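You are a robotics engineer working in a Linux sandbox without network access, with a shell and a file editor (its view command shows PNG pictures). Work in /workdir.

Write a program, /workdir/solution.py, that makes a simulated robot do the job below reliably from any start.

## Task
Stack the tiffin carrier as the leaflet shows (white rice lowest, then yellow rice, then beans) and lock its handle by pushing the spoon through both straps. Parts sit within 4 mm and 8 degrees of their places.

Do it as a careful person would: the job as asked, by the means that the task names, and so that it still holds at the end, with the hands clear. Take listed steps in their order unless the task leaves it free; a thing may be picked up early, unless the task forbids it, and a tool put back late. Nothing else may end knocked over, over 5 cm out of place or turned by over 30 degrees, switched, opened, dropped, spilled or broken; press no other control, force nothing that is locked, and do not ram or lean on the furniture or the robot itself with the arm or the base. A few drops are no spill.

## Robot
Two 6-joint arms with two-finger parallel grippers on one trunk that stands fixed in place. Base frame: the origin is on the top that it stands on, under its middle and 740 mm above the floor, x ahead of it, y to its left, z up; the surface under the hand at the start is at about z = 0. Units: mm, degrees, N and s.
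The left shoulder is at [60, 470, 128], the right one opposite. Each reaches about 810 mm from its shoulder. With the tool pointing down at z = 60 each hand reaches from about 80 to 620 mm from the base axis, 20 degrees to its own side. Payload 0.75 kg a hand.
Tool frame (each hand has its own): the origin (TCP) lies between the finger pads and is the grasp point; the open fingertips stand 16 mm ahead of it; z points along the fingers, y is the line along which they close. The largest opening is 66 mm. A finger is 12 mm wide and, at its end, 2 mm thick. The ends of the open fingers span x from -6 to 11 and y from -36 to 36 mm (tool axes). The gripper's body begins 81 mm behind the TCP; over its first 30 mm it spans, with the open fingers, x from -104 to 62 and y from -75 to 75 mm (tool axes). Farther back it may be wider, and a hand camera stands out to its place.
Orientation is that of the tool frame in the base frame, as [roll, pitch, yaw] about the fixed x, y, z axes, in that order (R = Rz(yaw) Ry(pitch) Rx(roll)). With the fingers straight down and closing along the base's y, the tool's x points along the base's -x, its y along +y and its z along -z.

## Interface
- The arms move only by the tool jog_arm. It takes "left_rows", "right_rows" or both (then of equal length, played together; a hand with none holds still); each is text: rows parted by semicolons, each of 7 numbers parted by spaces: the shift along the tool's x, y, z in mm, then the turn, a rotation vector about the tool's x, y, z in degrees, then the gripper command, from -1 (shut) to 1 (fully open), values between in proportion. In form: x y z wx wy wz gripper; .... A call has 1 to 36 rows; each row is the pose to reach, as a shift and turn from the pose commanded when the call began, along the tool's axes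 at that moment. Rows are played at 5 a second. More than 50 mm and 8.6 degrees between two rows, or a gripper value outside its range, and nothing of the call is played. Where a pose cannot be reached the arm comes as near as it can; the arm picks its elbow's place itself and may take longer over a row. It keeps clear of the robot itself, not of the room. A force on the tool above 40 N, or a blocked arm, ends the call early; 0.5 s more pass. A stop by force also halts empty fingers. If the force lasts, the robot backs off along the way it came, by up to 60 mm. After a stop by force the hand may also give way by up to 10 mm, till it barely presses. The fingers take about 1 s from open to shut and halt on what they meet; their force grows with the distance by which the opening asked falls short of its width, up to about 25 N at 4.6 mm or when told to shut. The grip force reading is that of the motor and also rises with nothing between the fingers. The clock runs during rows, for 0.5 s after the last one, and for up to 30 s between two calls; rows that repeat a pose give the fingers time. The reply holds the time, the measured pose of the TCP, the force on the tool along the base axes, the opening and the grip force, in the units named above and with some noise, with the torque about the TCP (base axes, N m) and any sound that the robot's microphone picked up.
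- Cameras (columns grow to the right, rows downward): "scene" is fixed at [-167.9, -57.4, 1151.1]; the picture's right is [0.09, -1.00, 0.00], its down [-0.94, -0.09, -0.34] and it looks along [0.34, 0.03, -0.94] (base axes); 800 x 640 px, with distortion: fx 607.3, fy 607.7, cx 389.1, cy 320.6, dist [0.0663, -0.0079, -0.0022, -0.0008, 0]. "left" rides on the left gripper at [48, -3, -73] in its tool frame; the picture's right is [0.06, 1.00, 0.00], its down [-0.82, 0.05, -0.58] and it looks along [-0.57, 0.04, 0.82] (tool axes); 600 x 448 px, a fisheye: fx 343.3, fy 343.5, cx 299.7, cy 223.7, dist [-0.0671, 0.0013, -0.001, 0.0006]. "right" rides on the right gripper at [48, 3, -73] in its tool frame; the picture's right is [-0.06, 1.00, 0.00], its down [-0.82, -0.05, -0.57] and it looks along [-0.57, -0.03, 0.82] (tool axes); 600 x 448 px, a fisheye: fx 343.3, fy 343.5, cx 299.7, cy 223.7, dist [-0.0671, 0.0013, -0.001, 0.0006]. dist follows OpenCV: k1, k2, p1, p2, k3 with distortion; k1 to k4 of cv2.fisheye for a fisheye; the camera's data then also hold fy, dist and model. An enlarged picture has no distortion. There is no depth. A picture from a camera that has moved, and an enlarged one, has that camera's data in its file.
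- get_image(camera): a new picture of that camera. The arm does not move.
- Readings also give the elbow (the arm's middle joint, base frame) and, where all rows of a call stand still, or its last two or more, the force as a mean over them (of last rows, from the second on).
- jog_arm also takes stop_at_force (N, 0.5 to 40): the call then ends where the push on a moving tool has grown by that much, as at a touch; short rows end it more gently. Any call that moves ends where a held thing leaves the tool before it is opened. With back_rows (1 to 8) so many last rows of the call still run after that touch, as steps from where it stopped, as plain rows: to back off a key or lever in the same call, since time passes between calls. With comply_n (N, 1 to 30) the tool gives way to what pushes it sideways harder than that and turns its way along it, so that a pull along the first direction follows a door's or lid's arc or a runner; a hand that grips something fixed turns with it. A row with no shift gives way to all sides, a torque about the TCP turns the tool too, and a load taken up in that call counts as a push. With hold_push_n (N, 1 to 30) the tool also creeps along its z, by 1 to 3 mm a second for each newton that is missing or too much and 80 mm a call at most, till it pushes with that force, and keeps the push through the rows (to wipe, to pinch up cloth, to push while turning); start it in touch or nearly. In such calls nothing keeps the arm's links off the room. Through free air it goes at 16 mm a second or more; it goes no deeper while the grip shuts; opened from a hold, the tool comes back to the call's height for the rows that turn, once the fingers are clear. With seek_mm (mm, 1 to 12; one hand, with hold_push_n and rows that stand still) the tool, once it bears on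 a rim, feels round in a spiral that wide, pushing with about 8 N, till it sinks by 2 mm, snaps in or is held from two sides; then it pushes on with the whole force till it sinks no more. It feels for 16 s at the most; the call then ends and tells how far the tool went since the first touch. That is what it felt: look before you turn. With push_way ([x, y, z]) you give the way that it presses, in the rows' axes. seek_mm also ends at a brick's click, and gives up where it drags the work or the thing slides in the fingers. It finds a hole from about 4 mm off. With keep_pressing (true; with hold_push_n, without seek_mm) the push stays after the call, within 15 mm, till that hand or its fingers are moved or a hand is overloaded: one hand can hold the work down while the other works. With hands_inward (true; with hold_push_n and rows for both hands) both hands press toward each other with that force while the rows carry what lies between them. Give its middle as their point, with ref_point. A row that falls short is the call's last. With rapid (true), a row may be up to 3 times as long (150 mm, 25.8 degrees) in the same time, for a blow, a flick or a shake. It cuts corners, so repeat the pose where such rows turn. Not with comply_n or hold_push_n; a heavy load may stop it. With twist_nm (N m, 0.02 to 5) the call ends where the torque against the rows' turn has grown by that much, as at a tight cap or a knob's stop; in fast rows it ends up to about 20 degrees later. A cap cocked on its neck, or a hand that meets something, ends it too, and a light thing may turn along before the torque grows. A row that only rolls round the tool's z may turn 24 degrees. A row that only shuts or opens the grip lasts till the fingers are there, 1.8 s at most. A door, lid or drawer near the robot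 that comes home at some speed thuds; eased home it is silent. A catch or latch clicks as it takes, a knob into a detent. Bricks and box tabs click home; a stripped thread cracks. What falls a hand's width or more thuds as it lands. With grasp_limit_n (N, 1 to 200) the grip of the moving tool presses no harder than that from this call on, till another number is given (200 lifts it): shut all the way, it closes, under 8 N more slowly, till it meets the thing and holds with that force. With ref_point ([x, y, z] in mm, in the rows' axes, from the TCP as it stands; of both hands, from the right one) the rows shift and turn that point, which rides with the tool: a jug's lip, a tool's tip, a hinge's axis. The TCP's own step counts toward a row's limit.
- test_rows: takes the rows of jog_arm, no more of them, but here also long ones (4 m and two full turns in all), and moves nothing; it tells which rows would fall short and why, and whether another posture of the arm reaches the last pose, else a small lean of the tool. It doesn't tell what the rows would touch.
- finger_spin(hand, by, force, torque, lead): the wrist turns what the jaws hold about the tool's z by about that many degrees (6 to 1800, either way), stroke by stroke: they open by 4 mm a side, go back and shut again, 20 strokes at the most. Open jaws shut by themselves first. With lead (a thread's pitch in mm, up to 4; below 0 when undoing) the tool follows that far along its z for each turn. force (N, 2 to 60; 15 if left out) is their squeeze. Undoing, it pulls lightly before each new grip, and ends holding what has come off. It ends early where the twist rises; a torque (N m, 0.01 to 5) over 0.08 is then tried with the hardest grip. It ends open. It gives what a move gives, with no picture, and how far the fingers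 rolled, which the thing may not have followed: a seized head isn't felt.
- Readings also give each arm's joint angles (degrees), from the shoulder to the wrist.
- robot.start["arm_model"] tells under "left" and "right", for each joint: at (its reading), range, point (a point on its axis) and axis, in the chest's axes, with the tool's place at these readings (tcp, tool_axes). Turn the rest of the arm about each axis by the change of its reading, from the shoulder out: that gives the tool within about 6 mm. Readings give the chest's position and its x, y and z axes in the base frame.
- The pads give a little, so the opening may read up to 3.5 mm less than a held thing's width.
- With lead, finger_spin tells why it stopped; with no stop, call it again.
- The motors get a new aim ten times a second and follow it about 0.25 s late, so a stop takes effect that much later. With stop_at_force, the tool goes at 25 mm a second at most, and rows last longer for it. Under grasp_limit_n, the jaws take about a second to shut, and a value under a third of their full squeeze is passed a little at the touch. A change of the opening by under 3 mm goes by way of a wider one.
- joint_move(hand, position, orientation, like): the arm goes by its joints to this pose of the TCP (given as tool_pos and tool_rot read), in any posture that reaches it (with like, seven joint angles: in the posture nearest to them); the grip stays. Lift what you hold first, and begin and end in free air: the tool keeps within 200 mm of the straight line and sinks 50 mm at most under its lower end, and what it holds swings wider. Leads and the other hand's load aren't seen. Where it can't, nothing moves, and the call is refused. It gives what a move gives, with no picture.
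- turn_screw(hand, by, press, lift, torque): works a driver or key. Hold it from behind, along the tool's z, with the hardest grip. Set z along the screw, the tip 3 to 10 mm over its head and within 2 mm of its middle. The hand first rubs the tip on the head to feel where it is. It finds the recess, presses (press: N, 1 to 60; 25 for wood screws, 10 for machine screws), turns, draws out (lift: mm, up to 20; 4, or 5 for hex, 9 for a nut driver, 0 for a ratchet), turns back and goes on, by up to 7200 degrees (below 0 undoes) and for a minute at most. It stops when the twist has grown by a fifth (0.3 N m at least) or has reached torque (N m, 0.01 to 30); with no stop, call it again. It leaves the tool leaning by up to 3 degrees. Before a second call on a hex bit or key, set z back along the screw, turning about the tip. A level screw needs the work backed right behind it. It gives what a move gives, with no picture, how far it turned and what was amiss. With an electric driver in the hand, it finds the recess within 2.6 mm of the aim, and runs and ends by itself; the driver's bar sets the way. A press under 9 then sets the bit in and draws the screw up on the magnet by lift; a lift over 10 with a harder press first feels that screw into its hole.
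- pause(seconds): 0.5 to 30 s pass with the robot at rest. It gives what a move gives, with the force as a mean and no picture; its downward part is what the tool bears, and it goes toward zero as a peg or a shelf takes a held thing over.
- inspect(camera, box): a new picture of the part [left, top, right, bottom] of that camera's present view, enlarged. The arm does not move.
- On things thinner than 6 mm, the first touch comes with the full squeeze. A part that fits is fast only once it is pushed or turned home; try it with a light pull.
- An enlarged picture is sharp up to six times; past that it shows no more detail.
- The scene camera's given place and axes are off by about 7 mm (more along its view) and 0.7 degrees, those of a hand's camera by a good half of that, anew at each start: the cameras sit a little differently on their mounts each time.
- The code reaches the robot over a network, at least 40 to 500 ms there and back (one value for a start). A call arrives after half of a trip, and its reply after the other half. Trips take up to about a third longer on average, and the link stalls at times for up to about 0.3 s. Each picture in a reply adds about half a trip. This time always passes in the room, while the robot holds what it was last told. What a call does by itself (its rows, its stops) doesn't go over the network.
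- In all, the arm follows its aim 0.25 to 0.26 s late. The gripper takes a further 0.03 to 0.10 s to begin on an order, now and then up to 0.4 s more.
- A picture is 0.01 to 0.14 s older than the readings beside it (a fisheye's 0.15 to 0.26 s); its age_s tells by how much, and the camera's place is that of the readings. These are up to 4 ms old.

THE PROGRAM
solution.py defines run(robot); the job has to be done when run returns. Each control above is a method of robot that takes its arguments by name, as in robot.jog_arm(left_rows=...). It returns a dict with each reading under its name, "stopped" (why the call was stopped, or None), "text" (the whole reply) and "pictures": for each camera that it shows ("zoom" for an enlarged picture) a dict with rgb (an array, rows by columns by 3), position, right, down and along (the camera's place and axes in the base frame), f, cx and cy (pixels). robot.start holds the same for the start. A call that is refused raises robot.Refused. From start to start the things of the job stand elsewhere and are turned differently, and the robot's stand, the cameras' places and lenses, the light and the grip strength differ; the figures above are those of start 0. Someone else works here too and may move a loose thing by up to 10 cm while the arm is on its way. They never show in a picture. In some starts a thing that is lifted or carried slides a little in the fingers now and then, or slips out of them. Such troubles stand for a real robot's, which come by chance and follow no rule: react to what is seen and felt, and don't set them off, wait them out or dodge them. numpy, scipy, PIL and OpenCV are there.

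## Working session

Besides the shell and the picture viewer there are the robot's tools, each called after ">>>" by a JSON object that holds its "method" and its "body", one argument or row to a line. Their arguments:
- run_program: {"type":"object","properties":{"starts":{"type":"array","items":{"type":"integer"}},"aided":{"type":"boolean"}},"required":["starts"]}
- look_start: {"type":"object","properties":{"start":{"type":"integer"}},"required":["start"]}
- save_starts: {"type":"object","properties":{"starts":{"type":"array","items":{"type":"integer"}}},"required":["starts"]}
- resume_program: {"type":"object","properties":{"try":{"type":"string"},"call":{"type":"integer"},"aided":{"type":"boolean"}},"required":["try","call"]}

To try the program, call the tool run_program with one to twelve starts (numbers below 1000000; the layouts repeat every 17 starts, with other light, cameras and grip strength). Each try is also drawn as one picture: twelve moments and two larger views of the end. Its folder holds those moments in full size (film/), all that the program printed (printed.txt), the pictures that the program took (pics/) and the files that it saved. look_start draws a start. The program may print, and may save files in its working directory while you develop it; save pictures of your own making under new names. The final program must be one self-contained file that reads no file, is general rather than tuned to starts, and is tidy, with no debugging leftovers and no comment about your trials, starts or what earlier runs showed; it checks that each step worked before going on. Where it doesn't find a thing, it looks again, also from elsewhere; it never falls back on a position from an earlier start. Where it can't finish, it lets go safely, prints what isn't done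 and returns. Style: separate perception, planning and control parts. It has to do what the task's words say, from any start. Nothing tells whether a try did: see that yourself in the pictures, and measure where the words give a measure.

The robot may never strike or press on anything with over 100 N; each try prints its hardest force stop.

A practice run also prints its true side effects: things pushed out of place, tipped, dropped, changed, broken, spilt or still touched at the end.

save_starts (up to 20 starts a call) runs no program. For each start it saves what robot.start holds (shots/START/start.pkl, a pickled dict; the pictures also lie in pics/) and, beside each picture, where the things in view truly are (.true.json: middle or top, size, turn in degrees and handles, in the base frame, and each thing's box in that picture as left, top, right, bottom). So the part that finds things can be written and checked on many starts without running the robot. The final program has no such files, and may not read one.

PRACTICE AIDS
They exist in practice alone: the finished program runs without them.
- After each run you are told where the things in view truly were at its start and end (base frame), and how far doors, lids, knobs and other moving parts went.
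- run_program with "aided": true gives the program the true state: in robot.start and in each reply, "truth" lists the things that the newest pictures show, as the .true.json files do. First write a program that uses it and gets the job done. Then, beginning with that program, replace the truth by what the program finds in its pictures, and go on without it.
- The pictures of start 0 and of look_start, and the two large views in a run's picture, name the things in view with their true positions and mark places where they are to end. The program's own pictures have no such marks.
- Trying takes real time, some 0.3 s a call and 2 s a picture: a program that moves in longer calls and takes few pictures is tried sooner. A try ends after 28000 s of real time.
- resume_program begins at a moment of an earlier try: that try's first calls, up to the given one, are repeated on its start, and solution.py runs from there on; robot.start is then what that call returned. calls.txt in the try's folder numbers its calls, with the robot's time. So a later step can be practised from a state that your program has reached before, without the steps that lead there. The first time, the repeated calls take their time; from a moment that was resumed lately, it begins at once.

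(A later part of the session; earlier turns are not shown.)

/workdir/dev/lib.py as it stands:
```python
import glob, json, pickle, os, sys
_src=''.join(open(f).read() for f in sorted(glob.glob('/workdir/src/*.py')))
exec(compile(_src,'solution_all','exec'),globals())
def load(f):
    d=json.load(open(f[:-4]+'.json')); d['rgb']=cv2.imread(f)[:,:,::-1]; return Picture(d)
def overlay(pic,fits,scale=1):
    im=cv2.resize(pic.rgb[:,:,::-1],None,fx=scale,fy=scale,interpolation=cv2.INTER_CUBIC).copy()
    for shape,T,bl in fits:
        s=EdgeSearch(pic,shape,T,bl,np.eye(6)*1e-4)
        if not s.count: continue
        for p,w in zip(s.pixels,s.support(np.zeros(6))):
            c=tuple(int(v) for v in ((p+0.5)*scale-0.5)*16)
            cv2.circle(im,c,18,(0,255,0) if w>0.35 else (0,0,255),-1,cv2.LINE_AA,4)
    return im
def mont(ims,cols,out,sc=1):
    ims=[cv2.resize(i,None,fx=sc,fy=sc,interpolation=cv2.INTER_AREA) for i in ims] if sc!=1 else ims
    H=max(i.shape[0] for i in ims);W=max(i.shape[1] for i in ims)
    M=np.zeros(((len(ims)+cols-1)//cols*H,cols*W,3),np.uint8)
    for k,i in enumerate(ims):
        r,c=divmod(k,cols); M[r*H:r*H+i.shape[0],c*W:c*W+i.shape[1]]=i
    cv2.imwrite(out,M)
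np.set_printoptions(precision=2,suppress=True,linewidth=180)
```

```bash
cd /workdir; cat src/25_kin.py src/40_room.py; cat dev/t_plan.py; cat dev/suffix.py
```

```text
# ----------------------------------------------------------------------------
# Geometry: the arms
# ----------------------------------------------------------------------------

SHOULDERS = {"left": np.array([60.0, 470.0, 128.0]), "right": np.array([60.0, -470.0, 128.0])}
ELBOW = np.array([59.55, 0.0, 300.0])
FOREARM_LENGTH, HAND_LENGTH = 300.0, 199.7
JOINT_AXES = (Z, Y, Y, X, Y, X)
FLANGE = shift(HAND_LENGTH, 0, 0) @ pose([[0, 0, 1], [0, 1, 0], [-1, 0, 0]])
JOINT_LOW = np.array([-165, -80, -64, -110, 12, -162])
JOINT_HIGH = np.array([165, 66, 78, 110, 120, 162])
JOINT_LEVERS = np.array([8.0, 8.0, 6.0, 4.0, 4.0, 2.2])   # about the most that one degree moves anything


def joint_frames(hand, q):
    T, frames = shift(*SHOULDERS[hand]), []
    for index, (axis, angle) in enumerate(zip(JOINT_AXES, q)):
        if index in (2, 3):
            T = T @ shift(*(ELBOW if index == 2 else FOREARM_LENGTH * X))
        T = T @ turn(axis, angle)
        frames.append(T)
    return frames


def tool_pose(hand, q):
    return joint_frames(hand, q)[-1] @ FLANGE


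def joint_steps(hand, q):
    """Columns: the step of the tool, in the base frame, for one degree of each joint."""
    return np.array([carry_step(T)[:, 3:] @ axis for T, axis in zip(joint_frames(hand, q), JOINT_AXES)]).T


def joints(hand, T):
    """Joint angles for a tool pose; out of reach, the elbow comes out straight."""
    wrist = T[:3, 3] - HAND_LENGTH * T[:3, 2] - SHOULDERS[hand]
    upper, crook = norm(ELBOW), np.arctan2(ELBOW[0], ELBOW[2])
    bend = np.arccos(np.clip((wrist @ wrist - upper ** 2 - FOREARM_LENGTH ** 2) / (2 * upper * FOREARM_LENGTH), -1, 1))
    lift = (np.arctan2(np.hypot(*wrist[:2]), wrist[2]) - crook
            - np.arctan2(FOREARM_LENGTH * np.sin(bend), upper + FOREARM_LENGTH * np.cos(bend)))
    q = [heading(wrist), np.degrees(lift), np.degrees(bend + crook) - 90]
    R = (turn(Z, q[0]) @ turn(Y, q[1] + q[2]))[:3, :3].T @ T[:3, :3] @ FLANGE[:3, :3].T
    return np.r_[q, np.degrees([np.arctan2(R[1, 0], -R[2, 0]), np.arccos(np.clip(R[0, 0], -1, 1)),
                                np.arctan2(R[0, 1], R[0, 2])])]


def joint_margin(q):
    return float(np.minimum(q - JOINT_LOW, JOINT_HIGH - q).min())


def arm_bodies(hand, q, opening):
    """The fingers, palm, forearm and upper arm as (shape, pose)."""
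    frames = joint_frames(hand, q)
    tool = frames[-1] @ FLANGE
    return [(finger_shape(round(opening)), tool), (PALM, tool), (FOREARM, frames[2]), (UPPER_ARM, frames[1])]


def other(hand):
    return HANDS[1 - HANDS.index(hand)]


# ----------------------------------------------------------------------------
# Perception: the state of the room
# ----------------------------------------------------------------------------

def variance(*sigmas):
    return np.diag(np.square(np.ravel(sigmas)))


def about(T, spread):
    """A covariance of steps in frame T, as one of steps in T's parent."""
    return carry_step(T) @ spread @ carry_step(T).T


def level(T, spread):
    """A covariance of steps along the base's axes, as one of steps in frame T."""
    return about(pose(T[:3, :3].T), spread)


def read_pose(reply, hand):
    rotation = Rotation.from_euler("xyz", reply[hand + "_tool_rot"], degrees=True)
    return pose(rotation.as_matrix(), reply[hand + "_tool_pos"])


MOVED = variance(12, 12, 0, 0, 0, 8)      # a thing shoved along the table


class Room:
    """Kalman filter over the poses of the things and the errors of the arms.

    Each arm's true joints differ from their readings by a fixed offset and a
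    play that changes with posture, and its camera sits off its given mount.
    A thing's pose is kept in the base frame, or in what carries it: a hand or the frame.
    """

    OFFSET = variance(1.2, 1.2, 1.2, 2.0, 2.0, 4.0)
    PLAY = variance(0.4, 0.4, 0.4, 0.6, 0.6, 0.8)
    MOUNT = variance(4.0, 4.0, 4.0, 0.5, 0.5, 0.5)
    FIT_FLOOR = variance(0.25, 0.25, 0.25, 0.2, 0.2, 0.2)

    def __init__(self, start):
        keys = [(hand, kind) for hand in HANDS for kind in ("offset", "play", "mount")] + list(SHAPES)
        self.slot = {key: slice(6 * i, 6 * i + 6) for i, key in enumerate(keys)}
        self.cov = np.zeros((6 * len(keys),) * 2)
        self.poses, self.holder = {}, {}
        self.q, self.offset, self.play, self.mount, self.given_mount, self.opening = {}, {}, {}, {}, {}, {}
        for hand in HANDS:
            tool = read_pose(start, hand)
            self.q[hand], self.offset[hand], self.play[hand] = joints(hand, tool), np.zeros(6), np.zeros(6)
            self.mount[hand] = self.given_mount[hand] = inverse(tool) @ Picture(start["pictures"][hand]).given_pose
            self.opening[hand] = start[hand + "_grip_width"]
            for kind, spread in (("offset", self.OFFSET), ("play", self.PLAY), ("mount", self.MOUNT)):
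                self.loosen((hand, kind), spread)

    def loosen(self, key, spread):
        self.cov[self.slot[key], self.slot[key]] += spread

    def read(self, hand, tool):
        """Take a new reading of a tool's pose."""
        q = joints(hand, tool)
        moved, self.q[hand] = np.abs(q - self.q[hand]), q
        keep, slot = np.exp(-norm(moved) / 80), self.slot[hand, "play"]
        self.play[hand] = self.play[hand] * keep
        self.cov[slot] *= keep
        self.cov[:, slot] *= keep
        self.loosen((hand, "play"), self.PLAY * (1 - keep ** 2) + variance(np.minimum(moved, 0.3) / 2))

    def read_reply(self, reply):
        for hand in HANDS:
            self.read(hand, read_pose(reply, hand))
            self.opening[hand] = max(reply[hand + "_grip_width"], 0)

    def joints(self, hand):
        return self.q[hand] + self.offset[hand] + self.play[hand]

    def tool(self, hand):
        return tool_pose(hand, self.joints(hand))

    def camera(self, hand):
        return self.tool(hand) @ self.mount[hand]

    def pose(self, name):
        if name in HANDS:
            return self.tool(name)
        return self.pose(self.holder[name]) @ self.poses[name] if name in self.holder else self.poses[name]

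    def body(self, name):
        """Shape and pose of a thing, or of the fingers of a hand."""
        return (finger_shape(round(self.opening[name])) if name in HANDS else SHAPES[name]), self.pose(name)

    def skin(self, name):
        return apply(self.pose(name), SHAPES[name].skin)

    def stack(self):
        """The parts that ride in the frame, the lowest first."""
        return [part.name for part in PARTS if self.holder.get(part.name) == "frame"]

    def things(self, but=()):
        return [self.body(name) for name in self.poses if name not in but] + [(STAND, np.eye(4))]

    def arm(self, hand):
        return arm_bodies(hand, self.joints(hand), self.opening[hand])

    def _rates(self, name):
        """How the state's errors move a thing or a hand, as a step in the base frame."""
        rates = self._rates(self.holder[name]) if name in self.holder else np.zeros((6, len(self.cov)))
        if name in HANDS:
            rates[:, self.slot[name, "offset"]] = joint_steps(name, self.joints(name))
            rates[:, self.slot[name, "play"]] = rates[:, self.slot[name, "offset"]]
        else:
            rates[:, self.slot[name]] = carry_step(self.pose(name))
        return rates

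    def _seen_rates(self, hand, name):
        rates = self._rates(name) - self._rates(hand)
        rates[:, self.slot[hand, "mount"]] -= carry_step(self.camera(hand))
        return carry_step(inverse(self.pose(name))) @ rates

    def spread(self, hand, name):
        """Covariance of a thing's pose as a hand's camera should see it."""
        H = self._seen_rates(hand, name)
        return H @ self.cov @ H.T

    def _blockers(self, hand, name):
        """What may hide a thing from a hand's camera, in that camera's frame."""
        bodies = [(*body, 0.6) for body in self.things(but=(name, "leaflet", "block"))]
        bodies += [(*body, 3.0) for body in self.arm(other(hand))]
        if name != hand:
            bodies.append((*self.body(hand), 1.5))
        back = inverse(self.camera(hand))
        shape, T = self.body(name)
        middle, radius = apply(back @ T, (shape.low + shape.high) / 2), norm(shape.high - shape.low) / 2
        near = []
        for shape, T, margin in bodies:
            centre = apply(back @ T, (shape.low + shape.high) / 2)
            nearest = middle * np.clip(centre @ middle / (middle @ middle), 0, 1)
            if norm(centre - nearest) < radius + norm(shape.high - shape.low) / 2:
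                near.append((shape, back @ T, margin))
        return near

    def fit(self, hand, name, picture, spread):
        """Fit a thing in a hand's picture, within a spread round where it is believed to be."""
        shape, T = self.body(name)
        spread = spread + variance([0.4] * 3 + [0.3] * 3)
        return Fit([picture], shape, inverse(self.camera(hand)) @ T, spread, self._blockers(hand, name))

    def update(self, hand, name, fit):
        """Take in where a hand's camera has seen a thing."""
        soften = np.linalg.inv(np.eye(6) + fit.information @ about(shift(*fit.points.mean(0)), self.FIT_FLOOR))
        information, pull = soften @ fit.information, soften @ fit.pull
        applied = np.zeros(len(self.cov))
        for _ in range(3):
            H = self._seen_rates(hand, name)
            gain = self.cov @ H.T @ np.linalg.inv(np.eye(6) + information @ H @ self.cov @ H.T)
            miss = to_step(inverse(self.pose(name)) @ self.camera(hand) @ fit.T) + H @ applied
            total = gain @ (information @ miss + pull)
            self._correct(total - applied)
            applied = total
        self.cov -= gain @ information @ H @ self.cov
        self.cov = (self.cov + self.cov.T) / 2

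    def _correct(self, change):
        for hand in HANDS:
            self.offset[hand] = self.offset[hand] + change[self.slot[hand, "offset"]]
            self.play[hand] = self.play[hand] + change[self.slot[hand, "play"]]
            self.mount[hand] = self.mount[hand] @ from_step(change[self.slot[hand, "mount"]])
        for name in self.poses:
            self.poses[name] = self.poses[name] @ from_step(change[self.slot[name]])

    def put(self, name, T, spread):
        """Start afresh with a thing that stands at T."""
        self.forget(name)
        self.poses[name] = T
        self.loosen(name, spread)

    def forget(self, name):
        self.poses.pop(name, None)
        self.holder.pop(name, None)
        self.cov[self.slot[name]] = 0
        self.cov[:, self.slot[name]] = 0

    def hand_over(self, name, holder):
        """From now on a thing goes with a hand, with the frame or with nothing."""
        T = self.pose(name)
        F = np.eye(len(self.cov))
        F[self.slot[name]] = carry_step(inverse(T)) @ (self._rates(name) - (self._rates(holder) if holder else 0))
        self.cov = F @ self.cov @ F.T
        self.holder.pop(name, None)
        self.poses[name] = inverse(self.pose(holder)) @ T if holder else T
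        if holder:
            self.holder[name] = holder


class Eyes:
    """Takes pictures with the hand cameras and keeps the room up to date with them."""

    GOOD_FIT, UNLIKELY = 0.42, 4.2

    def __init__(self, robot, room):
        self.robot, self.room = robot, room
        self.lens = {hand: Picture(robot.start["pictures"][hand]) for hand in HANDS}

    def _taken(self, hand, data):
        picture = Picture(data)
        self.room.read(hand, picture.given_pose @ inverse(self.room.given_mount[hand]))
        return picture

    def wide(self, hand):
        return self._taken(hand, self.robot.get_image(camera=hand)["pictures"][hand])

    def zoom(self, hand, points, margin):
        """An enlarged picture round the points, or None if they are out of view."""
        lens = self.lens[hand]
        seen = apply(inverse(self.room.camera(hand)), points)
        pixels = lens.project(seen)
        inside = lens.shows(pixels, -40)
        if inside.mean() < 0.2:
            return None
        pad = margin * lens.focal[0] / np.linalg.norm(seen[inside], axis=1).mean()
        low, high = pixels[inside].min(0) - pad, pixels[inside].max(0) + pad
        middle, half = (low + high) / 2, np.maximum((high - low) / 2, 45)
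        low, high = np.clip(middle - half, 0, lens.size - 41), np.clip(middle + half, 40, lens.size - 1)
        box = [int(v) for v in (*low, *high)]
        return self._taken(hand, self.robot.inspect(camera=hand, box=box)["pictures"]["zoom"])

    def measure(self, hand, name, picture, jolts=()):
        """Update a thing from a picture. `jolts` tells how far things may have been knocked since."""
        room = self.room
        fit = room.fit(hand, name, picture, room.spread(hand, name))
        knocked = next((key for key in (name, room.holder.get(name)) if key in jolts), None)
        unlikely = fit.surprise > self.UNLIKELY
        if knocked and (unlikely or fit.quality < self.GOOD_FIT + 0.25):
            trial = copy.deepcopy(room)
            trial.loosen(knocked, jolts[knocked])
            wider = trial.fit(hand, name, picture, trial.spread(hand, name))
            if wider.quality > max(fit.quality + (-0.05 if unlikely else 0.08), self.GOOD_FIT):
                room.loosen(knocked, jolts[knocked])
                fit = wider
        if fit.quality < self.GOOD_FIT or fit.count < 40:
            return False
        room.update(hand, name, fit)
        return True

    def look(self, hand, names, focus=None, margin=12.0, jolts=()):
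        """Zoom in on the focus points, or else on the first thing, and return the things that were seen."""
        picture = focus is not None and self.zoom(hand, focus, margin) or self.zoom(hand, self.room.skin(names[0]), margin)
        return [name for name in names if picture and self.measure(hand, name, picture, jolts)]

    def calibrate(self, hand):
        """Find where the camera sits from its view of the open fingertips."""
        picture = self._taken(hand, self.robot.inspect(camera=hand, box=[150, 70, 450, 370])["pictures"]["zoom"])
        return self.measure(hand, hand, picture)


from truth import *
import time
def home(h): return joints(h,grasp(SHOULDERS[h]*[1,1,0]+[220,0,300],0))
def desc(t,part):
    a=joints(t.hand,t.source.pose@t.grip); b=joints(t.hand,t.target.way[0]@t.grip)
    return f"{t.hand[0]} c{t.cost:.1f} tilt{180-tilt_of(t.grip):.0f} m{joint_margin(a):.0f}/{joint_margin(b):.0f}"+(str(apply(t.grip,FINGERTIP)[::2].round()) if part is SPOON else '')
for s in map(int,sys.argv[1:]):
    P=layout(s); out=[]; t0=time.time()
    for part in PARTS:
        ob=[(SHAPES[n],T) for n,T in P.items() if n!=part.name]+[(STAND,np.eye(4))]
        gp=GripPlanner(part,ob)
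        src,tg=table_sites(part,P[part.name]),carrier_sites(part,P['frame'])
        t=gp.direct(src,tg); txt=part.name[:3]+':'+(desc(t,part) if t else '-')
        if t is None or t.cost>4.5:
            r=gp.relay(src,tg)
            if r and (t is None or r.cost<t.cost-1.7):
                txt+=' RELAY '+desc(r,part)
                t=gp.direct(table_sites(part,r.target.pose),tg); txt+=' then '+desc(t,part)
        if t:
            try:
                t1=time.time(); rp=RoutePlanner(t.hand,part.widths[0],ob+arm_bodies(other(t.hand),home(other(t.hand)),66),(part.shape,inverse(t.grip)))
                st=rp.route(joints(t.hand,t.source.way[0]@t.grip),joints(t.hand,t.target.way[0]@t.grip)); txt+=f' r{len(st)}({time.time()-t1:.0f}s)'
            except Trouble as e: txt+=' NOROUTE'
        P[part.name]=(t.target.pose if t else P['frame']@shift(0,0,part.seat))
        out.append(txt)
    print(s,f'{time.time()-t0:.0f}s',' | '.join(out),flush=True)


# ======== development only ========
import pickle, time as _time, traceback
np.set_printoptions(precision=1, suppress=True, linewidth=200)
_NAMES={'tiffin carrier frame':'frame','deep tiffin tier':'white rice','medium tiffin tier':'yellow rice','shallow tiffin tier':'beans','tiffin lid':'lid','carrier handle':'handle','locking spoon':'spoon','spoon block':'block','leaflet':'leaflet'}
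_S=dict(n=0,t=0,truth={},fresh={},file=None,fits=[],moves=[],job=None)
def log(*a):
    if _S['file'] is None: _S['file']=open('log.txt','w')
    print(f"[{_S['n']:3d} {_S['t']:5.0f}]",*a,file=_S['file'],flush=True)
class _Spy:
    def __init__(s,robot):
        s._r=robot; s.start=robot.start; s.Refused=robot.Refused; s._note(robot.start)
    def _note(s,r):
        _S['t']=r.get('time',_S['t'])
        if r.get('truth') is not None:
            tr=r['truth']; tr=tr if isinstance(tr,list) else sum(tr.values(),[])
            _S['fresh']={_NAMES.get(o['name'],o['name']):o for o in tr}; _S['truth'].update(_S['fresh'])
    def __getattr__(s,k):
        f=getattr(s._r,k)
        def g(**kw):
            r=f(**kw); _S['n']+=1; s._note(r); _S['last']=r
            if r.get('stopped'): log('STOPPED',r['text'][:600])
            elif 'out of reach' in r.get('text',''): log('STOPPED',[l for l in r['text'].split('\n') if 'out of reach' in l],len(str(kw).split(';')))
            elif 'sound' in r and r['sound']: log('SOUND',r['sound'])
            return r
        return g
def _wrap(cls,name,before=None,after=None):
    f=getattr(cls,name)
    def g(self,*a,**k):
        x=before(self,*a,**k) if before else None
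        r=f(self,*a,**k)
        if after: after(self,r,x,*a,**k)
        return r
    setattr(cls,name,g)
def _overlay(pic,fit,ok):
    if not hasattr(pic,'im'): pic.im=pic.rgb[:,:,::-1].copy()
    if fit.count:
        px=pic.project(apply(fit.T,fit.points))
        for p,w in zip(px,fit.support):
            cv2.circle(pic.im,tuple(int(v) for v in p*16),14,((0,255,0) if ok else (255,255,0)) if w>0.35 else (0,0,255),-1,cv2.LINE_AA,4)
    cv2.putText(pic.im,str(_S['n']),(4,16),0,0.55,(0,255,255),1)
    cv2.imwrite(f"ov_{_S['n']:03d}.jpg",pic.im,[1,88])
def _fit_after(self,fit,x,hand,name,picture,spread):
    room=self; guess=inverse(room.camera(hand))@room.pose(name); d=to_step(inverse(guess)@fit.T)
    if room is not _S['job'].room:
        _S.setdefault('trials',[]).append((fit.quality,name,fit,picture))
        if not _S.get('ident'): log(f'   wide {hand[0]} {name:11s} q{fit.quality:.2f} n{fit.count:3d} d{d}'); _S['trials']=[]
        return
    log(f"   fit {hand[0]} {name:11s} q{fit.quality:.2f} n{fit.count:3d} d{d} sd{np.sqrt(np.diag(spread))}")
    _overlay(picture,fit,fit.quality>=Eyes.GOOD_FIT)
    _S['fits'].append(dict(n=_S['n'],hand=hand,name=name,guess=guess,T=fit.T,q=fit.quality,count=fit.count,info=fit.information,spread=spread,
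        cam=room.camera(hand),read=dict(room.q),poses={n:room.pose(n) for n in room.poses},holder=dict(room.holder),joints={h:room.joints(h) for h in HANDS},opening=dict(room.opening),truth=_S['fresh']))
_wrap(Room,'fit',after=_fit_after)
def _follow_after(self,r,x,path,touching=False,**k):
    room=self.room; want=path[-1]-x; got=room.joints(self.hand)-x
    e=to_step(inverse(pose(None,tool_pose(self.hand,path[-1])[:3,3]))@pose(None,room.tool(self.hand)[:3,3]))[:3]
    L=_S['last']
    with np.printoptions(precision=2):
        log(f" move {self.hand[0]} {len(path):2d} want{want} miss{got-want} xyz{e.round(1)} sag{self.sag} F{np.round(L[self.hand+'_wrist_force'])} w{L[self.hand+'_grip_width']}")
    _S['moves'].append(dict(n=_S['n'],hand=self.hand,want=want,got=got,q=room.q[self.hand],sag=self.sag,slack=self.slack,load=self.load,touching=touching,last=path[-1]-(path[-2] if len(path)>1 else x)))
_wrap(Arm,'follow',before=lambda s,*a,**k:s.room.joints(s.hand),after=_follow_after)
_wrap(Arm,'set_jaws',after=lambda s,r,x,o:log(' jaws',s.hand,o,'->',r))
def _true_rel(name):
    a,b=_S['truth'].get('frame'),_S['fresh'].get(name)
    if not a or not b: return ''
    F=standing(a['centre'][0],a['centre'][1],a['yaw'])
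    return f"true c{apply(inverse(F),b['centre'])} yaw{wrap(b['yaw']-a['yaw'],180):.0f} tilt{b['tilt']}"
def _watch_after(self,r,x,own=True):
    part=self.part; T=self.in_carrier(); c=(part.shape.low+part.shape.high)/2*[0,0,1]
    e=Rotation.from_matrix(T[:3,:3]).as_euler('xyz',degrees=True); e[2]=wrap(e[2],180)
    F=self.room.pose('frame'); f=_S['truth'].get('frame')
    log(f"  WATCH {part.name} est c{apply(T,c)} rpy{e} z{T[2,3]:.1f} "+(f"tip{self.tip()} " if part is SPOON and self.home is not None else '')+f"{_true_rel(part.name)} F{F[:2,3]}"+(f"{f['centre'][:2]}t{f['tilt']}" if f else ''))
_wrap(Handling,'watch',after=_watch_after)
_wrap(Handling,'in_place',after=lambda s,r,x,*a:(_watch_after(s,r,x),log('== in_place',s.name,r)))
for _c,_ns in ((Handling,('pick','insert','set_down','release','post_watcher','steer','recover','withdraw','close_on','line_up')),(Bench,('park','search')),(Threading,('seat',)),(Locking,('pierce','mount_ledge','advance','seat'))):
    for _n in _ns: _wrap(_c,_n,before=lambda s,*a,_n=_n,**k:log('==',_n,getattr(s,'name',''),*[v for v in a if isinstance(v,(str,float))]))
_wrap(GripPlanner,'next_transfer',after=lambda s,r,x,*a:log('== plan',s.part.name,r[0].hand,f'cost {r[0].cost:.1f} tilt {180-tilt_of(r[0].grip):.0f} at',apply(r[0].grip,FINGERTIP),'last',r[1],r[0].target.pose[:3,3]))
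_wrap(Bench,'__init__',after=lambda s,r,x,robot:_S.update(job=s))
_wrap(Trouble,'__init__',after=lambda s,r,x,*a:log('== TROUBLE',*a))
def _truth_pose(name):
    o=_S['truth'][name]; c=o['centre']
    return standing(c[0],c[1],o['yaw'],c[2]+3 if name=='spoon' else 0)
def _identify_after(self,r,x,hand,rivals,*a):
    tr=_S.pop('trials',[]); out=''; _S['ident']=False
    for n in {t[1] for t in tr}:
        q=sorted([t for t in tr if t[1]==n],key=lambda t:-t[0]); out+=f" {n}: n{q[0][2].count} "+' '.join(f'{t[0]:.2f}' for t in q[:4])
    log('== identify',r,rivals[0][1][:2,3],out)
    if tr: t=max(tr,key=lambda t:t[0]); _overlay(t[3],t[2],r)
_wrap(Finder,'identify',before=lambda *a:_S.update(ident=True),after=_identify_after)
def _leaf_after(self,r,x):
    room=self.room
    log('== leaflet',sorted(round(float(m[0]),2) for m in LEAFLET_MARKS.matches(room,self.views,0.5)))
    log('== found',{n:[round(float(v),1) for v in (*room.pose(n)[:3,3],heading(room.pose(n)[:3,0]))] for n in room.poses})
    log('== offsets',room.offset)
    if _STOP=='survey': raise Trouble('survey only')
_wrap(Finder,'place_leaflet',after=_leaf_after)
_wrap(Finder,'beans_show',after=lambda s,r,x,h:log('== beans_show',r))
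_STOP=None
_run=run
def run(robot):
    t0=_time.time()
    try: _run(_Spy(robot))
    except Exception: print(traceback.format_exc()[-900:]); log(traceback.format_exc())
    pickle.dump((_S['fits'],_S['moves']),open('log.pkl','wb'))
    print(f"calls {_S['n']} sim {_S['t']:.0f}s real {_time.time()-t0:.0f}s")
```

```bash
cd /workdir/runs; ls | tail -15; cd 024_start117; cat printed.txt | head -30; grep -n "==\|jaws" log.txt | sed -n 1,90p | cut -c1-200
```

```text
021_start99
022_start2
023_start2
024_start109
024_start110
024_start111
024_start112
024_start113
024_start114
024_start115
024_start116
024_start117
024_start120
024_start125
024_start132
Trouble with the white rice: the white rice has left the hand
Trouble with the white rice: not found: white rice
Trouble with the white rice: not found: white rice
Giving up: the white rice could not be brought into the carrier
Not in the carrier: white rice, yellow rice, beans, lid, handle, spoon
calls 289 sim 437s real 1110s
3:[  4     2] == park  right
6:[  8    10] == identify beans [260. 180.]  beans: n395 0.84 0.84 0.69 0.69
7:[  9    10] == identify handle [315. 340.]  handle: n270 0.63
8:[  9    10] == park  right
10:[ 12    16] == identify frame [ 85. 150.]  lid: n231 0.30 frame: n687 0.72 0.72 0.72 0.72 white rice: n407 0.23 0.23 0.23 0.23
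12:[ 13    16] == park  right
14:[ 16    24] == identify yellow rice [ 90. 305.]  yellow rice: n331 0.84 0.84 0.68 0.68
16:[ 17    24] == park  right
18:[ 20    30] == identify white rice [230. -60.]  white rice: n395 0.75 0.75 0.75 0.64
21:[ 21    30] == park  right
24:[ 24    35] == park  left
27:[ 28    43] == identify lid [ 270. -330.]  lid: n213 0.83
28:[ 28    43] == park  left
31:[ 31    47] == park  left
34:[ 34    50] == park  left
36:[ 37    53] == identify spoon [ 120. -290.]  spoon: n295 0.84
38:[ 38    53] == park  left
41:[ 41    56] == leaflet [0.97]
42:[ 41    56] == found {'beans': [257.9, 172.4, 0.1, 90.3], 'handle': [317.1, 339.9, 0.0, 19.7], 'frame': [92.2, 142.0, -0.3, 43.1], 'yellow rice': [89.6, 311.3, 0.1, 8.6], 'white rice': [240.0, -62.
43:[ 41    56] == offsets {'left': array([ 0.6, -0.1,  0. , -0.8,  1.9, -2.3]), 'right': array([ 0.5, -0.1,  0.1, -1.3, -0.1, -1.2])}
44:[ 41    56] == plan white rice left cost 0.3 tilt 0 at [ 5.3 50.8 41. ] last True [ 92.2 142.    2.7]
45:[ 41    56] == pick white rice
46:[ 41    56] == park  right
54:[ 47    77] == close_on white rice
61:[ 52    83]  jaws left 0 -> 2.3
64:[ 54    86] == insert white rice
65:[ 54    86] == line_up white rice
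66:[ 54    86] == post_watcher white rice
76:[ 61   104] == TROUBLE the white rice has left the hand
77:[ 61   104] == recover white rice
78:[ 61   104] == release white rice 24.0
79:[ 62   106]  jaws left 22 -> 21.8
82:[ 65   109] == identify None [ 91.7 141.8]  white rice: n348 0.21 0.21 0.18 0.17
83:[ 66   109] == identify None [ 91.7 141.8]  white rice: n337 0.37 0.36 0.34 0.29
84:[ 66   109] == search  white rice
85:[ 66   109] == park  right
90:[ 72   132] == identify None [0. 5.]  white rice: n34 0.24 0.21 0.20 0.17
92:[ 73   132] == park  left
96:[ 78   147] == identify None [ 25. -10.]  white rice: n273 0.12 0.11 0.11 0.11
98:[ 79   147] == park  right
104:[ 84   159] == park  right
107:[ 87   162] == park  right
110:[ 90   164] == park  right
114:[ 93   167] == park  right
118:[ 96   170] == park  left
122:[100   178] == park  left
125:[103   181] == park  left
128:[106   183] == park  left
131:[109   186] == park  left
134:[112   189] == park  right
137:[115   197] == park  right
139:[117   200] == park  right
142:[120   202] == park  right
144:[123   205] == identify None [10. 20.]  white rice: n132 0.14 0.13 0.12 0.12
146:[124   205] == park  right
149:[127   209] == park  left
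152:[130   217] == park  left
154:[132   220] == park  left
156:[134   222] == park  left
158:[137   224] == identify None [ 15. -30.]  white rice: n261 0.14 0.13 0.12 0.12
159:[137   224] == park  left
163:[140   229] == park  right
166:[144   241] == identify None [-5. 40.]  white rice: n267 0.12 0.11 0.11 0.10
168:[145   241] == park  right
170:[148   245] == identify None [ 5. 30.]  white rice: n194 0.25 0.25 0.21 0.19
173:[149   245] == park  right
176:[152   250] == park  right
179:[155   252] == park  right
182:[158   255] == park  right
184:[160   258] == park  left
188:[164   267] == park  left
190:[167   270] == identify None [  5. -35.]  white rice: n292 0.12 0.11 0.11 0.11
192:[168   270] == park  left
195:[171   274] == park  left
198:[174   277] == park  left
202:[177   280] == park  left
205:[180   283] == TROUBLE not found: white rice
206:[180   283] == recover white rice
208:[181   284] == search  white rice
209:[181   284] == park  right
212:[185   292] == identify None [0. 0.]  white rice: n37 0.25 0.21 0.19 0.18
215:[186   292] == park  left
219:[190   304] == park  right
224:[194   312] == park  right
227:[197   315] == park  right
230:[200   318] == park  right
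234:[203   321] == park  right
238:[206   324] == park  left
242:[210   332] == park  left
245:[213   335] == park  left
```

```bash
cd /workdir; cat /tmp/slips.py; cat /tmp/slide2.py; cat /tmp/show.sh; cat dev/truth.py | head -60; cat dev/faults.py
```

```text
import sys,glob,re
for d in sorted(glob.glob('runs/01[5-9]_*')+glob.glob('runs/02*')):
    try: L=open(d+'/log.txt').read().split('\n')
    except OSError: continue
    last=''; tj=0; nj=0
    for i,l in enumerate(L):
        m=re.match(r'\[\s*(\d+)\s+(\d+)\]',l)
        if not m: continue
        if ' jaws ' in l and ' 0 ->' in l: tj=int(m[2]); nj=int(m[1])
        if 'TROUBLE' in l and ('left the tool' in l or 'not held as' in l or 'has left' in l):
            pos=[x for x in L[max(i-12,0):i] if 'tool_pos' in x]
            print(d[5:],m[1],'dt',int(m[2])-tj,'dn',int(m[1])-nj,'|',last,'|',l[22:70].replace('arm was stopped: stopped in',''),pos[-1] if pos else '')
        if '==' in l and 'TROUBLE' not in l and 'park' not in l: last=l[15:45]
import sys; sys.path.insert(0,'/workdir/dev')
from lib import *
np.set_printoptions(precision=1)
for d in sorted(glob.glob('/workdir/runs/01[6-9]_*')+glob.glob('/workdir/runs/02*')):
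    if len(sys.argv)>1 and not os.path.basename(d).startswith(sys.argv[1]): continue
    try: fits,_=pickle.load(open(d+'/log.pkl','rb'))
    except Exception: continue
    runs=[]; prev=None
    for f in fits:
        held=[(n,h) for n,h in f['holder'].items() if h in HANDS]
        if not held: prev=None; continue
        n,h=held[0]
        G=inverse(f['poses'][n])@tool_pose(h,f['joints'][h])
        if prev!=n: runs.append((n,[]))
        prev=n
        tip=apply(G,FINGERTIP); top={'white rice':58,'yellow rice':50,'beans':42,'lid':24,'handle':50.3,'spoon':0}[n]
        runs[-1][1].append((f['n'],top-tip[2],f['poses'][n][2,3]))
    out=[]
    for n,r in runs:
        dep=np.array([x[1] for x in r])
        if n!='spoon' and dep[0]-dep.min()>2.5:
            s=f'{n[:5]} {dep[0]:.0f}'; last=dep[0]
            for k,(c,v,z) in enumerate(r):
                if abs(v-last)>1.6: s+=f'>{v:.0f}(k{k},z{z:.0f})'; last=v
            out.append(s+f' end z{r[-1][2]:.0f}')
    if out: print(d[-11:],' | '.join(out))
#!/bin/bash
awk -F'[][]' -v a=$2 -v b=$3 '{split($2,x," "); if (x[1]>=a && x[1]<=b) print}' /workdir/runs/$1/log.txt | cut -c1-${4:-170}
from lib import *
from layouts import L
NAMES={'tiffin carrier frame':'frame','deep tiffin tier':'white rice','medium tiffin tier':'yellow rice','shallow tiffin tier':'beans','tiffin lid':'lid','carrier handle':'handle','locking spoon':'spoon','spoon block':'block','leaflet':'leaflet'}
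def layout(s):
    P={}
    for n,o in L[s%17].items():
        c=o['centre']; P[NAMES[n]]=standing(c[0],c[1],o['yaw'],26 if n=='locking spoon' else 0)
    if 'block' not in P: P['block']=P['spoon']@shift(7,0,-26)
    return P

# ======== development only: injected faults ========
_FRAMES={0: (229, -57), 1: (419, 81), 2: (393, 138), 3: (406, -13), 4: (359, 40), 5: (252, 69), 6: (407, 138), 7: (377, 42), 8: (276, 141), 9: (425, -102), 10: (211, 66), 11: (335, 186), 12: (180, -15), 13: (499, 26), 14: (270, 76), 15: (97, 143), 16: (401, -5)}
_FAULTS={0:[('fall','handle',100),('drop','spoon',25)],1:[('fall','lid',100),('drop','spoon',-5)],2:[('fall','white rice',100),('drop','spoon',-40)],
 3:[('drop','yellow rice',210),('drop','spoon',65)],4:[('drop','lid',210),('trouble','spoon',-60)],5:[('drop','handle',210),('trouble','spoon',-5)],
 6:[('trouble','white rice',70),('fall','spoon',100)],7:[('drop','beans',170),('drop','spoon',52)],8:[('fall','handle',100),('drop','spoon',-60)],
 9:[('drop','white rice',210),('fall','spoon',100)],10:[('fall','lid',100),('drop','spoon',25)],11:[('fall','beans',100),('drop','handle',210)]}
def _faults():
    if 'faults' not in _S:
        c=_S['truth']['frame']['centre']
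        _S['faults']=list(_FAULTS.get(min(_FRAMES,key=lambda s:norm(np.subtract(_FRAMES[s],c[:2]))),[]))
    return _S['faults']
def _fault_watch(self,r,x,own=True):
    for f in _faults():
        if f[0]!='fall' and f[1]==self.name and (self.tip()[0] if self.part is SPOON else self.in_carrier()[2,3])<f[2]:
            _faults().remove(f); log('== FAULT',f); print('FAULT',f)
            if f[0]=='drop': self.release(BACK_OFF)
            raise Trouble('injected')
_wrap(Handling,'watch',after=_fault_watch)
def _fault_follow(self,r,x,path,*a,**k):
    if not self.load: return
    for f in _faults():
        if f[0]=='fall' and f[1]==self.load and self.room.skin(f[1])[:,2].min()>f[2]:
            _faults().remove(f); log('== FAULT',f,self.room.pose(f[1])[:3,3]); print('FAULT',f,self.room.pose(f[1])[:3,3])
            self.set_jaws(48); self.set_jaws(0)
            raise Trouble('injected')
_wrap(Arm,'follow',after=_fault_follow)
```

```bash
cd /workdir; python3 /tmp/slips.py | cut -c1-190; python3 /tmp/slide2.py 02 | cut -c1-220; /tmp/show.sh 024_start117 50 66 190
```

```text
015_start14 246 dt 4 dn 2 | close_on handle |  the left  row 10 (le right_tool_pos: [290.6, -470.7, 308.9]
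015_start14 264 dt 4 dn 2 | close_on handle |  the left  row 10 (le right_tool_pos: [290.7, -470.4, 309.1]
016_start1 176 dt 4 dn 2 | close_on lid |  the right  row 10 (r right_tool_pos: [322.3, -213.0, 73.2]
016_start13 42 dt 7 dn 4 | set_down white rice |  the right  row 11 (r right_tool_pos: [214.8, -113.4, 168.5]
016_start14 70 dt 46 dn 28 | steer white rice |  the left  row 6 (lef right_tool_pos: [285.4, -127.5, 268.8]
016_start14 91 dt 17 dn 7 | post_watcher yellow rice |  the left  row 17 (le right_tool_pos: [314.2, -59.1, 231.4]
016_start14 385 dt 145 dn 70 | set_down spoon |  the spoon is not held as it should be 
016_start7 89 dt 3 dn 1 | close_on yellow rice |  the yellow rice is not held as it should be 
016_start9 41 dt 16 dn 7 | post_watcher white rice |  the right  row 18 (r right_tool_pos: [243.9, -163.2, 330.8]
017_start16 327 dt 21 dn 11 | set_down spoon |  the right  row 1 (ri right_tool_pos: [284.2, -239.1, 174.5]
017_start20 71 dt 4 dn 2 | withdraw white rice |  the left  row 10 (le right_tool_pos: [288.9, -465.7, 309.8]
017_start20 273 dt 4 dn 2 | withdraw handle |  the left  row 8 (lef right_tool_pos: [290.3, -468.7, 314.9]
017_start28 215 dt 15 dn 8 | post_watcher lid |  the left  row 10 (le right_tool_pos: [377.7, 48.6, 244.6]
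017_start30 69 dt 2 dn 2 | withdraw white rice |  the white rice is not held as it should be 
017_start48 543 dt 71 dn 67 | advance spoon -47.0 |  the left  row 1 (lef right_tool_pos: [291.1, -123.0, 258.1]
018_start16 350 dt 3 dn 2 | advance spoon -86.5 |  the right  row 4 (ri right_tool_pos: [370.4, -107.3, 183.0]
018_start16 378 dt 14 dn 6 | withdraw spoon |  the spoon is not held as it should be 
018_start51 200 dt 2 dn 1 | withdraw lid |  the lid is not held as it should be 
018_start51 263 dt 4 dn 2 | withdraw handle |  the left  row 10 (le right_tool_pos: [295.5, -470.0, 309.0]
018_start51 280 dt 4 dn 2 | withdraw handle |  the left  row 10 (le right_tool_pos: [295.0, -470.2, 308.8]
019_start68 70 dt 51 dn 24 | steer white rice |  the right  row 5 (ri right_tool_pos: [189.5, -95.3, 228.3]
019_start73 94 dt 54 dn 26 | post_watcher white rice |  the left  row 7 (lef right_tool_pos: [181.5, -60.2, 238.5]
019_start73 283 dt 15 dn 7 | post_watcher handle |  the left  row 9 (lef right_tool_pos: [207.0, -30.4, 262.4]
019_start75 119 dt 39 dn 14 | set_down yellow rice |  the left  row 7 (lef right_tool_pos: [424.5, -97.5, 225.2]
019_start76 135 dt 3 dn 1 | close_on yellow rice |  the yellow rice is not held as it should be 
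019_start79 176 dt 3 dn 1 | close_on beans |  the beans is not held as it should be 
019_start79 265 dt 17 dn 8 | post_watcher lid |  the left  row 11 (le right_tool_pos: [376.6, 49.8, 241.5]
019_start79 389 dt 34 dn 11 | post_watcher spoon |  the left  row 6 (lef right_tool_pos: [374.3, 54.2, 240.9]
019_start79 437 dt 48 dn 31 | advance spoon -47.0 |  the left  row 8 (lef right_tool_pos: [375.4, 53.2, 239.1]
020_start86 106 dt 16 dn 7 | post_watcher yellow rice |  the left  row 15 (le right_tool_pos: [404.2, -66.1, 228.6]
020_start93 142 dt 30 dn 14 | steer yellow rice |  the left  row 7 (lef right_tool_pos: [176.6, 37.6, 232.2]
020_start94 329 dt 2 dn 1 | close_on spoon |  the spoon is not held as it should be 
020_start94 349 dt 8 dn 6 | post_watcher spoon |  the spoon is not held as it should be 
020_start94 351 dt 11 dn 8 | set_down spoon |  the right  row 1 (ri right_tool_pos: [220.6, -288.9, 59.8]
020_start95 170 dt 41 dn 26 | seat beans |  the left  row 9 (lef right_tool_pos: [192.3, -60.3, 270.9]
021_start100 62 dt 28 dn 11 | post_watcher white rice |  the left  row 13 (le right_tool_pos: [320.2, -22.6, 256.3]
021_start105 50 dt 6 dn 4 | set_down white rice |  the right  row 6 (ri right_tool_pos: [201.8, -135.0, 147.0]
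021_start108 53 dt 7 dn 5 | set_down white rice |  the right  row 8 (ri right_tool_pos: [264.3, -190.4, 106.0]
021_start108 81 dt 3 dn 1 | close_on white rice |  the white rice is not held as it should be 
021_start98 562 dt 3 dn 3 | close_on spoon |  the spoon is not held as it should be 
021_start98 565 dt 5 dn 6 | set_down spoon |  the spoon is not held as it should be 
021_start98 568 dt 7 dn 9 | set_down spoon |  the spoon is not held as it should be 
021_start98 571 dt 10 dn 12 | set_down spoon |  the spoon is not held as it should be 
021_start98 574 dt 12 dn 15 | set_down spoon |  the spoon is not held as it should be 
021_start98 577 dt 15 dn 18 | set_down spoon |  the spoon is not held as it should be 
021_start98 580 dt 17 dn 21 | set_down spoon |  the spoon is not held as it should be 
021_start98 583 dt 19 dn 24 | set_down spoon |  the spoon is not held as it should be 
021_start98 586 dt 21 dn 27 | set_down spoon |  the spoon is not held as it should be 
021_start98 589 dt 24 dn 30 | set_down spoon |  the spoon is not held as it should be 
021_start98 592 dt 26 dn 33 | set_down spoon |  the spoon is not held as it should be 
021_start98 595 dt 29 dn 36 | set_down spoon |  the spoon is not held as it should be 
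024_start115 253 dt 3 dn 2 | close_on lid |  the right  row 10 (r right_tool_pos: [384.8, -359.6, 67.5]
024_start115 335 dt 5 dn 4 | post_watcher handle |  the right  row 4 (le right_tool_pos: [305.8, -468.3, 304.7]
024_start117 61 dt 21 dn 9 | post_watcher white rice |  the white rice has left the hand 
024_start132 49 dt 3 dn 1 | close_on white rice |  the white rice has left the hand 
024_start132 204 dt 14 dn 7 | post_watcher yellow rice |  the left  row 14 (le right_tool_pos: [338.7, -151.1, 331.1]
020_start85 white 17>12(k7,z189) end z3
020_start86 yello 16>12(k1,z38) end z57
020_start95 yello 18>15(k10,z198) end z56 | beans 14>10(k9,z191)>3(k10,z191)>0(k33,z139) end z139
21_start105 handl 12>8(k1,z31) end z165
21_start108 white 17>12(k15,z133) end z4 | yello 18>12(k6,z194) end z58
24_start113 white 18>12(k5,z196) end z4 | yello 18>11(k5,z37) end z37 | lid 11>4(k5,z202) end z141
24_start114 yello 17>12(k5,z203) end z57
24_start117 white 18>12(k1,z28) end z201
24_start125 white 18>12(k5,z195) end z4 | yello 17>13(k6,z195) end z57
24_start132 white 14>11(k5,z205) end z4 | yello 14>10(k5,z181) end z38
[ 50    81]  move l  2 want[ 0.    0.    0.4   0.49 -0.55 -0.14] miss[ 0.07  0.25 -0.31 -0.08  0.22 -0.  ] xyz[ 0.5 -0.2 -0.7] sag[ 0.07 -0.77 -0.87  0.09  0.24  0.01] F[ 0. -1.  2.] w21.7
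[ 51    81]    fit l white rice  q0.63 n276 d[-0.1  0.1 -0.1  0.   0.   0. ] sd[1.3 1.2 1.7 0.3 0.4 0.3]
[ 51    81]    wide l white rice  q0.63 n276 d[-0.1  0.1 -0.1  0.   0.   0. ]
[ 52    83]  jaws left 0 -> 2.3
[ 53    86]  move l  9 want[ 0.   -1.4  -5.74 -0.01  7.14  0.07] miss[ 0.07  1.29  0.35 -0.06 -0.01  0.01] xyz[ -0.1   2.2 -13.9] sag[ 0.07 -0.77 -0.87  0.09  0.24  0.01] F[-0. -2. -7.] w2.0
[ 54    86]    fit l white rice  q0.68 n255 d[ 2.2  1.6 -6.   0.6 -0.6  3.1] sd[1.3 1.3 1.8 1.5 1.6 1.5]
[ 54    86] == insert white rice
[ 54    86] == line_up white rice
[ 54    86] == post_watcher white rice
[ 55    93]  move r 23 want[ 94.98 -10.87   4.91  -8.54 -36.92  11.7 ] miss[-0.18  0.29 -0.43  0.07  0.61  0.39] xyz[ 0.8 -0.   0.2] sag[-0.06  0.07 -0.71 -0.11  0.11  0.14] F[-1.  2.  3.] w
[ 56    93]    fit r frame       q0.63 n658 d[ 3.4 -2.5  0.1 -0.1 -0.2 -0.4] sd[10.2 10.8 10.7  1.2  1.1  1.1]
[ 56    93]    wide r frame       q0.63 n658 d[ 3.4 -2.4  0.  -0.1 -0.2 -0.5]
[ 57    93]    fit l white rice  q0.69 n255 d[ 0.2 -0.  -0.3 -0.  -0.2  0.1] sd[0.6 0.5 0.5 0.4 0.6 0.3]
[ 58    98]  move l 15 want[  0.58 -33.53  21.06   0.07  11.23  19.  ] miss[-0.1   0.06 -0.88  0.13  0.73 -0.24] xyz[-0.3 -0.1  4.2] sag[-0.12 -1.66 -1.28  0.33  0.38 -0.13] F[ 1. -9. -1.] w
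[ 59    98]    fit l white rice  q0.66 n255 d[ 0.  -0.  -0.1  0.   0.   0.1] sd[0.5 0.4 0.4 0.3 0.5 0.3]
[ 59    98]    wide l white rice  q0.66 n255 d[ 0.  -0.1 -0.2  0.   0.   0.1]
[ 60   102]  move l  9 want[  0.54 -20.02  13.24  -0.21   6.21  11.68] miss[-0.14 -0.43 -0.07  0.15  0.08 -0.23] xyz[-0.6  1.5  2.5] sag[-0.13 -1.52 -0.47  0.44 -0.24 -0.08] F[ 0. -6.  1.] w
[ 61   104]  move l  7 want[-14.86  -1.33  11.51  -0.16  -9.75   0.2 ] miss[-0.06 -0.5   0.32  0.24 -0.24  0.16] xyz[0.5 1.3 0.9] sag[ 0.02 -1.05 -0.38  0.29 -0.31  0.15] F[ 0. -2. -0.] w0.0
[ 61   104] == TROUBLE the white rice has left the hand
[ 61   104] == recover white rice
[ 61   104] == release white rice 24.0
[ 62   106]  jaws left 22 -> 21.8
[ 63   108]  move l  5 want[-0.03  0.5  -5.11  0.    4.6  -0.  ] miss[-0.06 -0.15 -0.14  0.01  0.3   0.02] xyz[-0.3  1.1  1.5] sag[ 0.07 -0.77 -0.87  0.09  0.24  0.01] F[ 0.  4. -3.] w21.8
[ 64   109]  move l  2 want[ 0.    0.62 -3.53  0.    2.9   0.02] miss[ 0.    0.04 -0.04  0.01 -0.    0.05] xyz[ 0.  -0.2 -0. ] sag[ 0.13 -0.61 -0.73  0.08 -0.07 -0.01] F[ 1.  3. -4.] w21.8
[ 65   109] == identify None [ 91.7 141.8]  white rice: n348 0.21 0.21 0.18 0.17
[ 66   109] == identify None [ 91.7 141.8]  white rice: n337 0.37 0.36 0.34 0.29
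[ 66   109] == search  white rice
[ 66   109] == park  right
```

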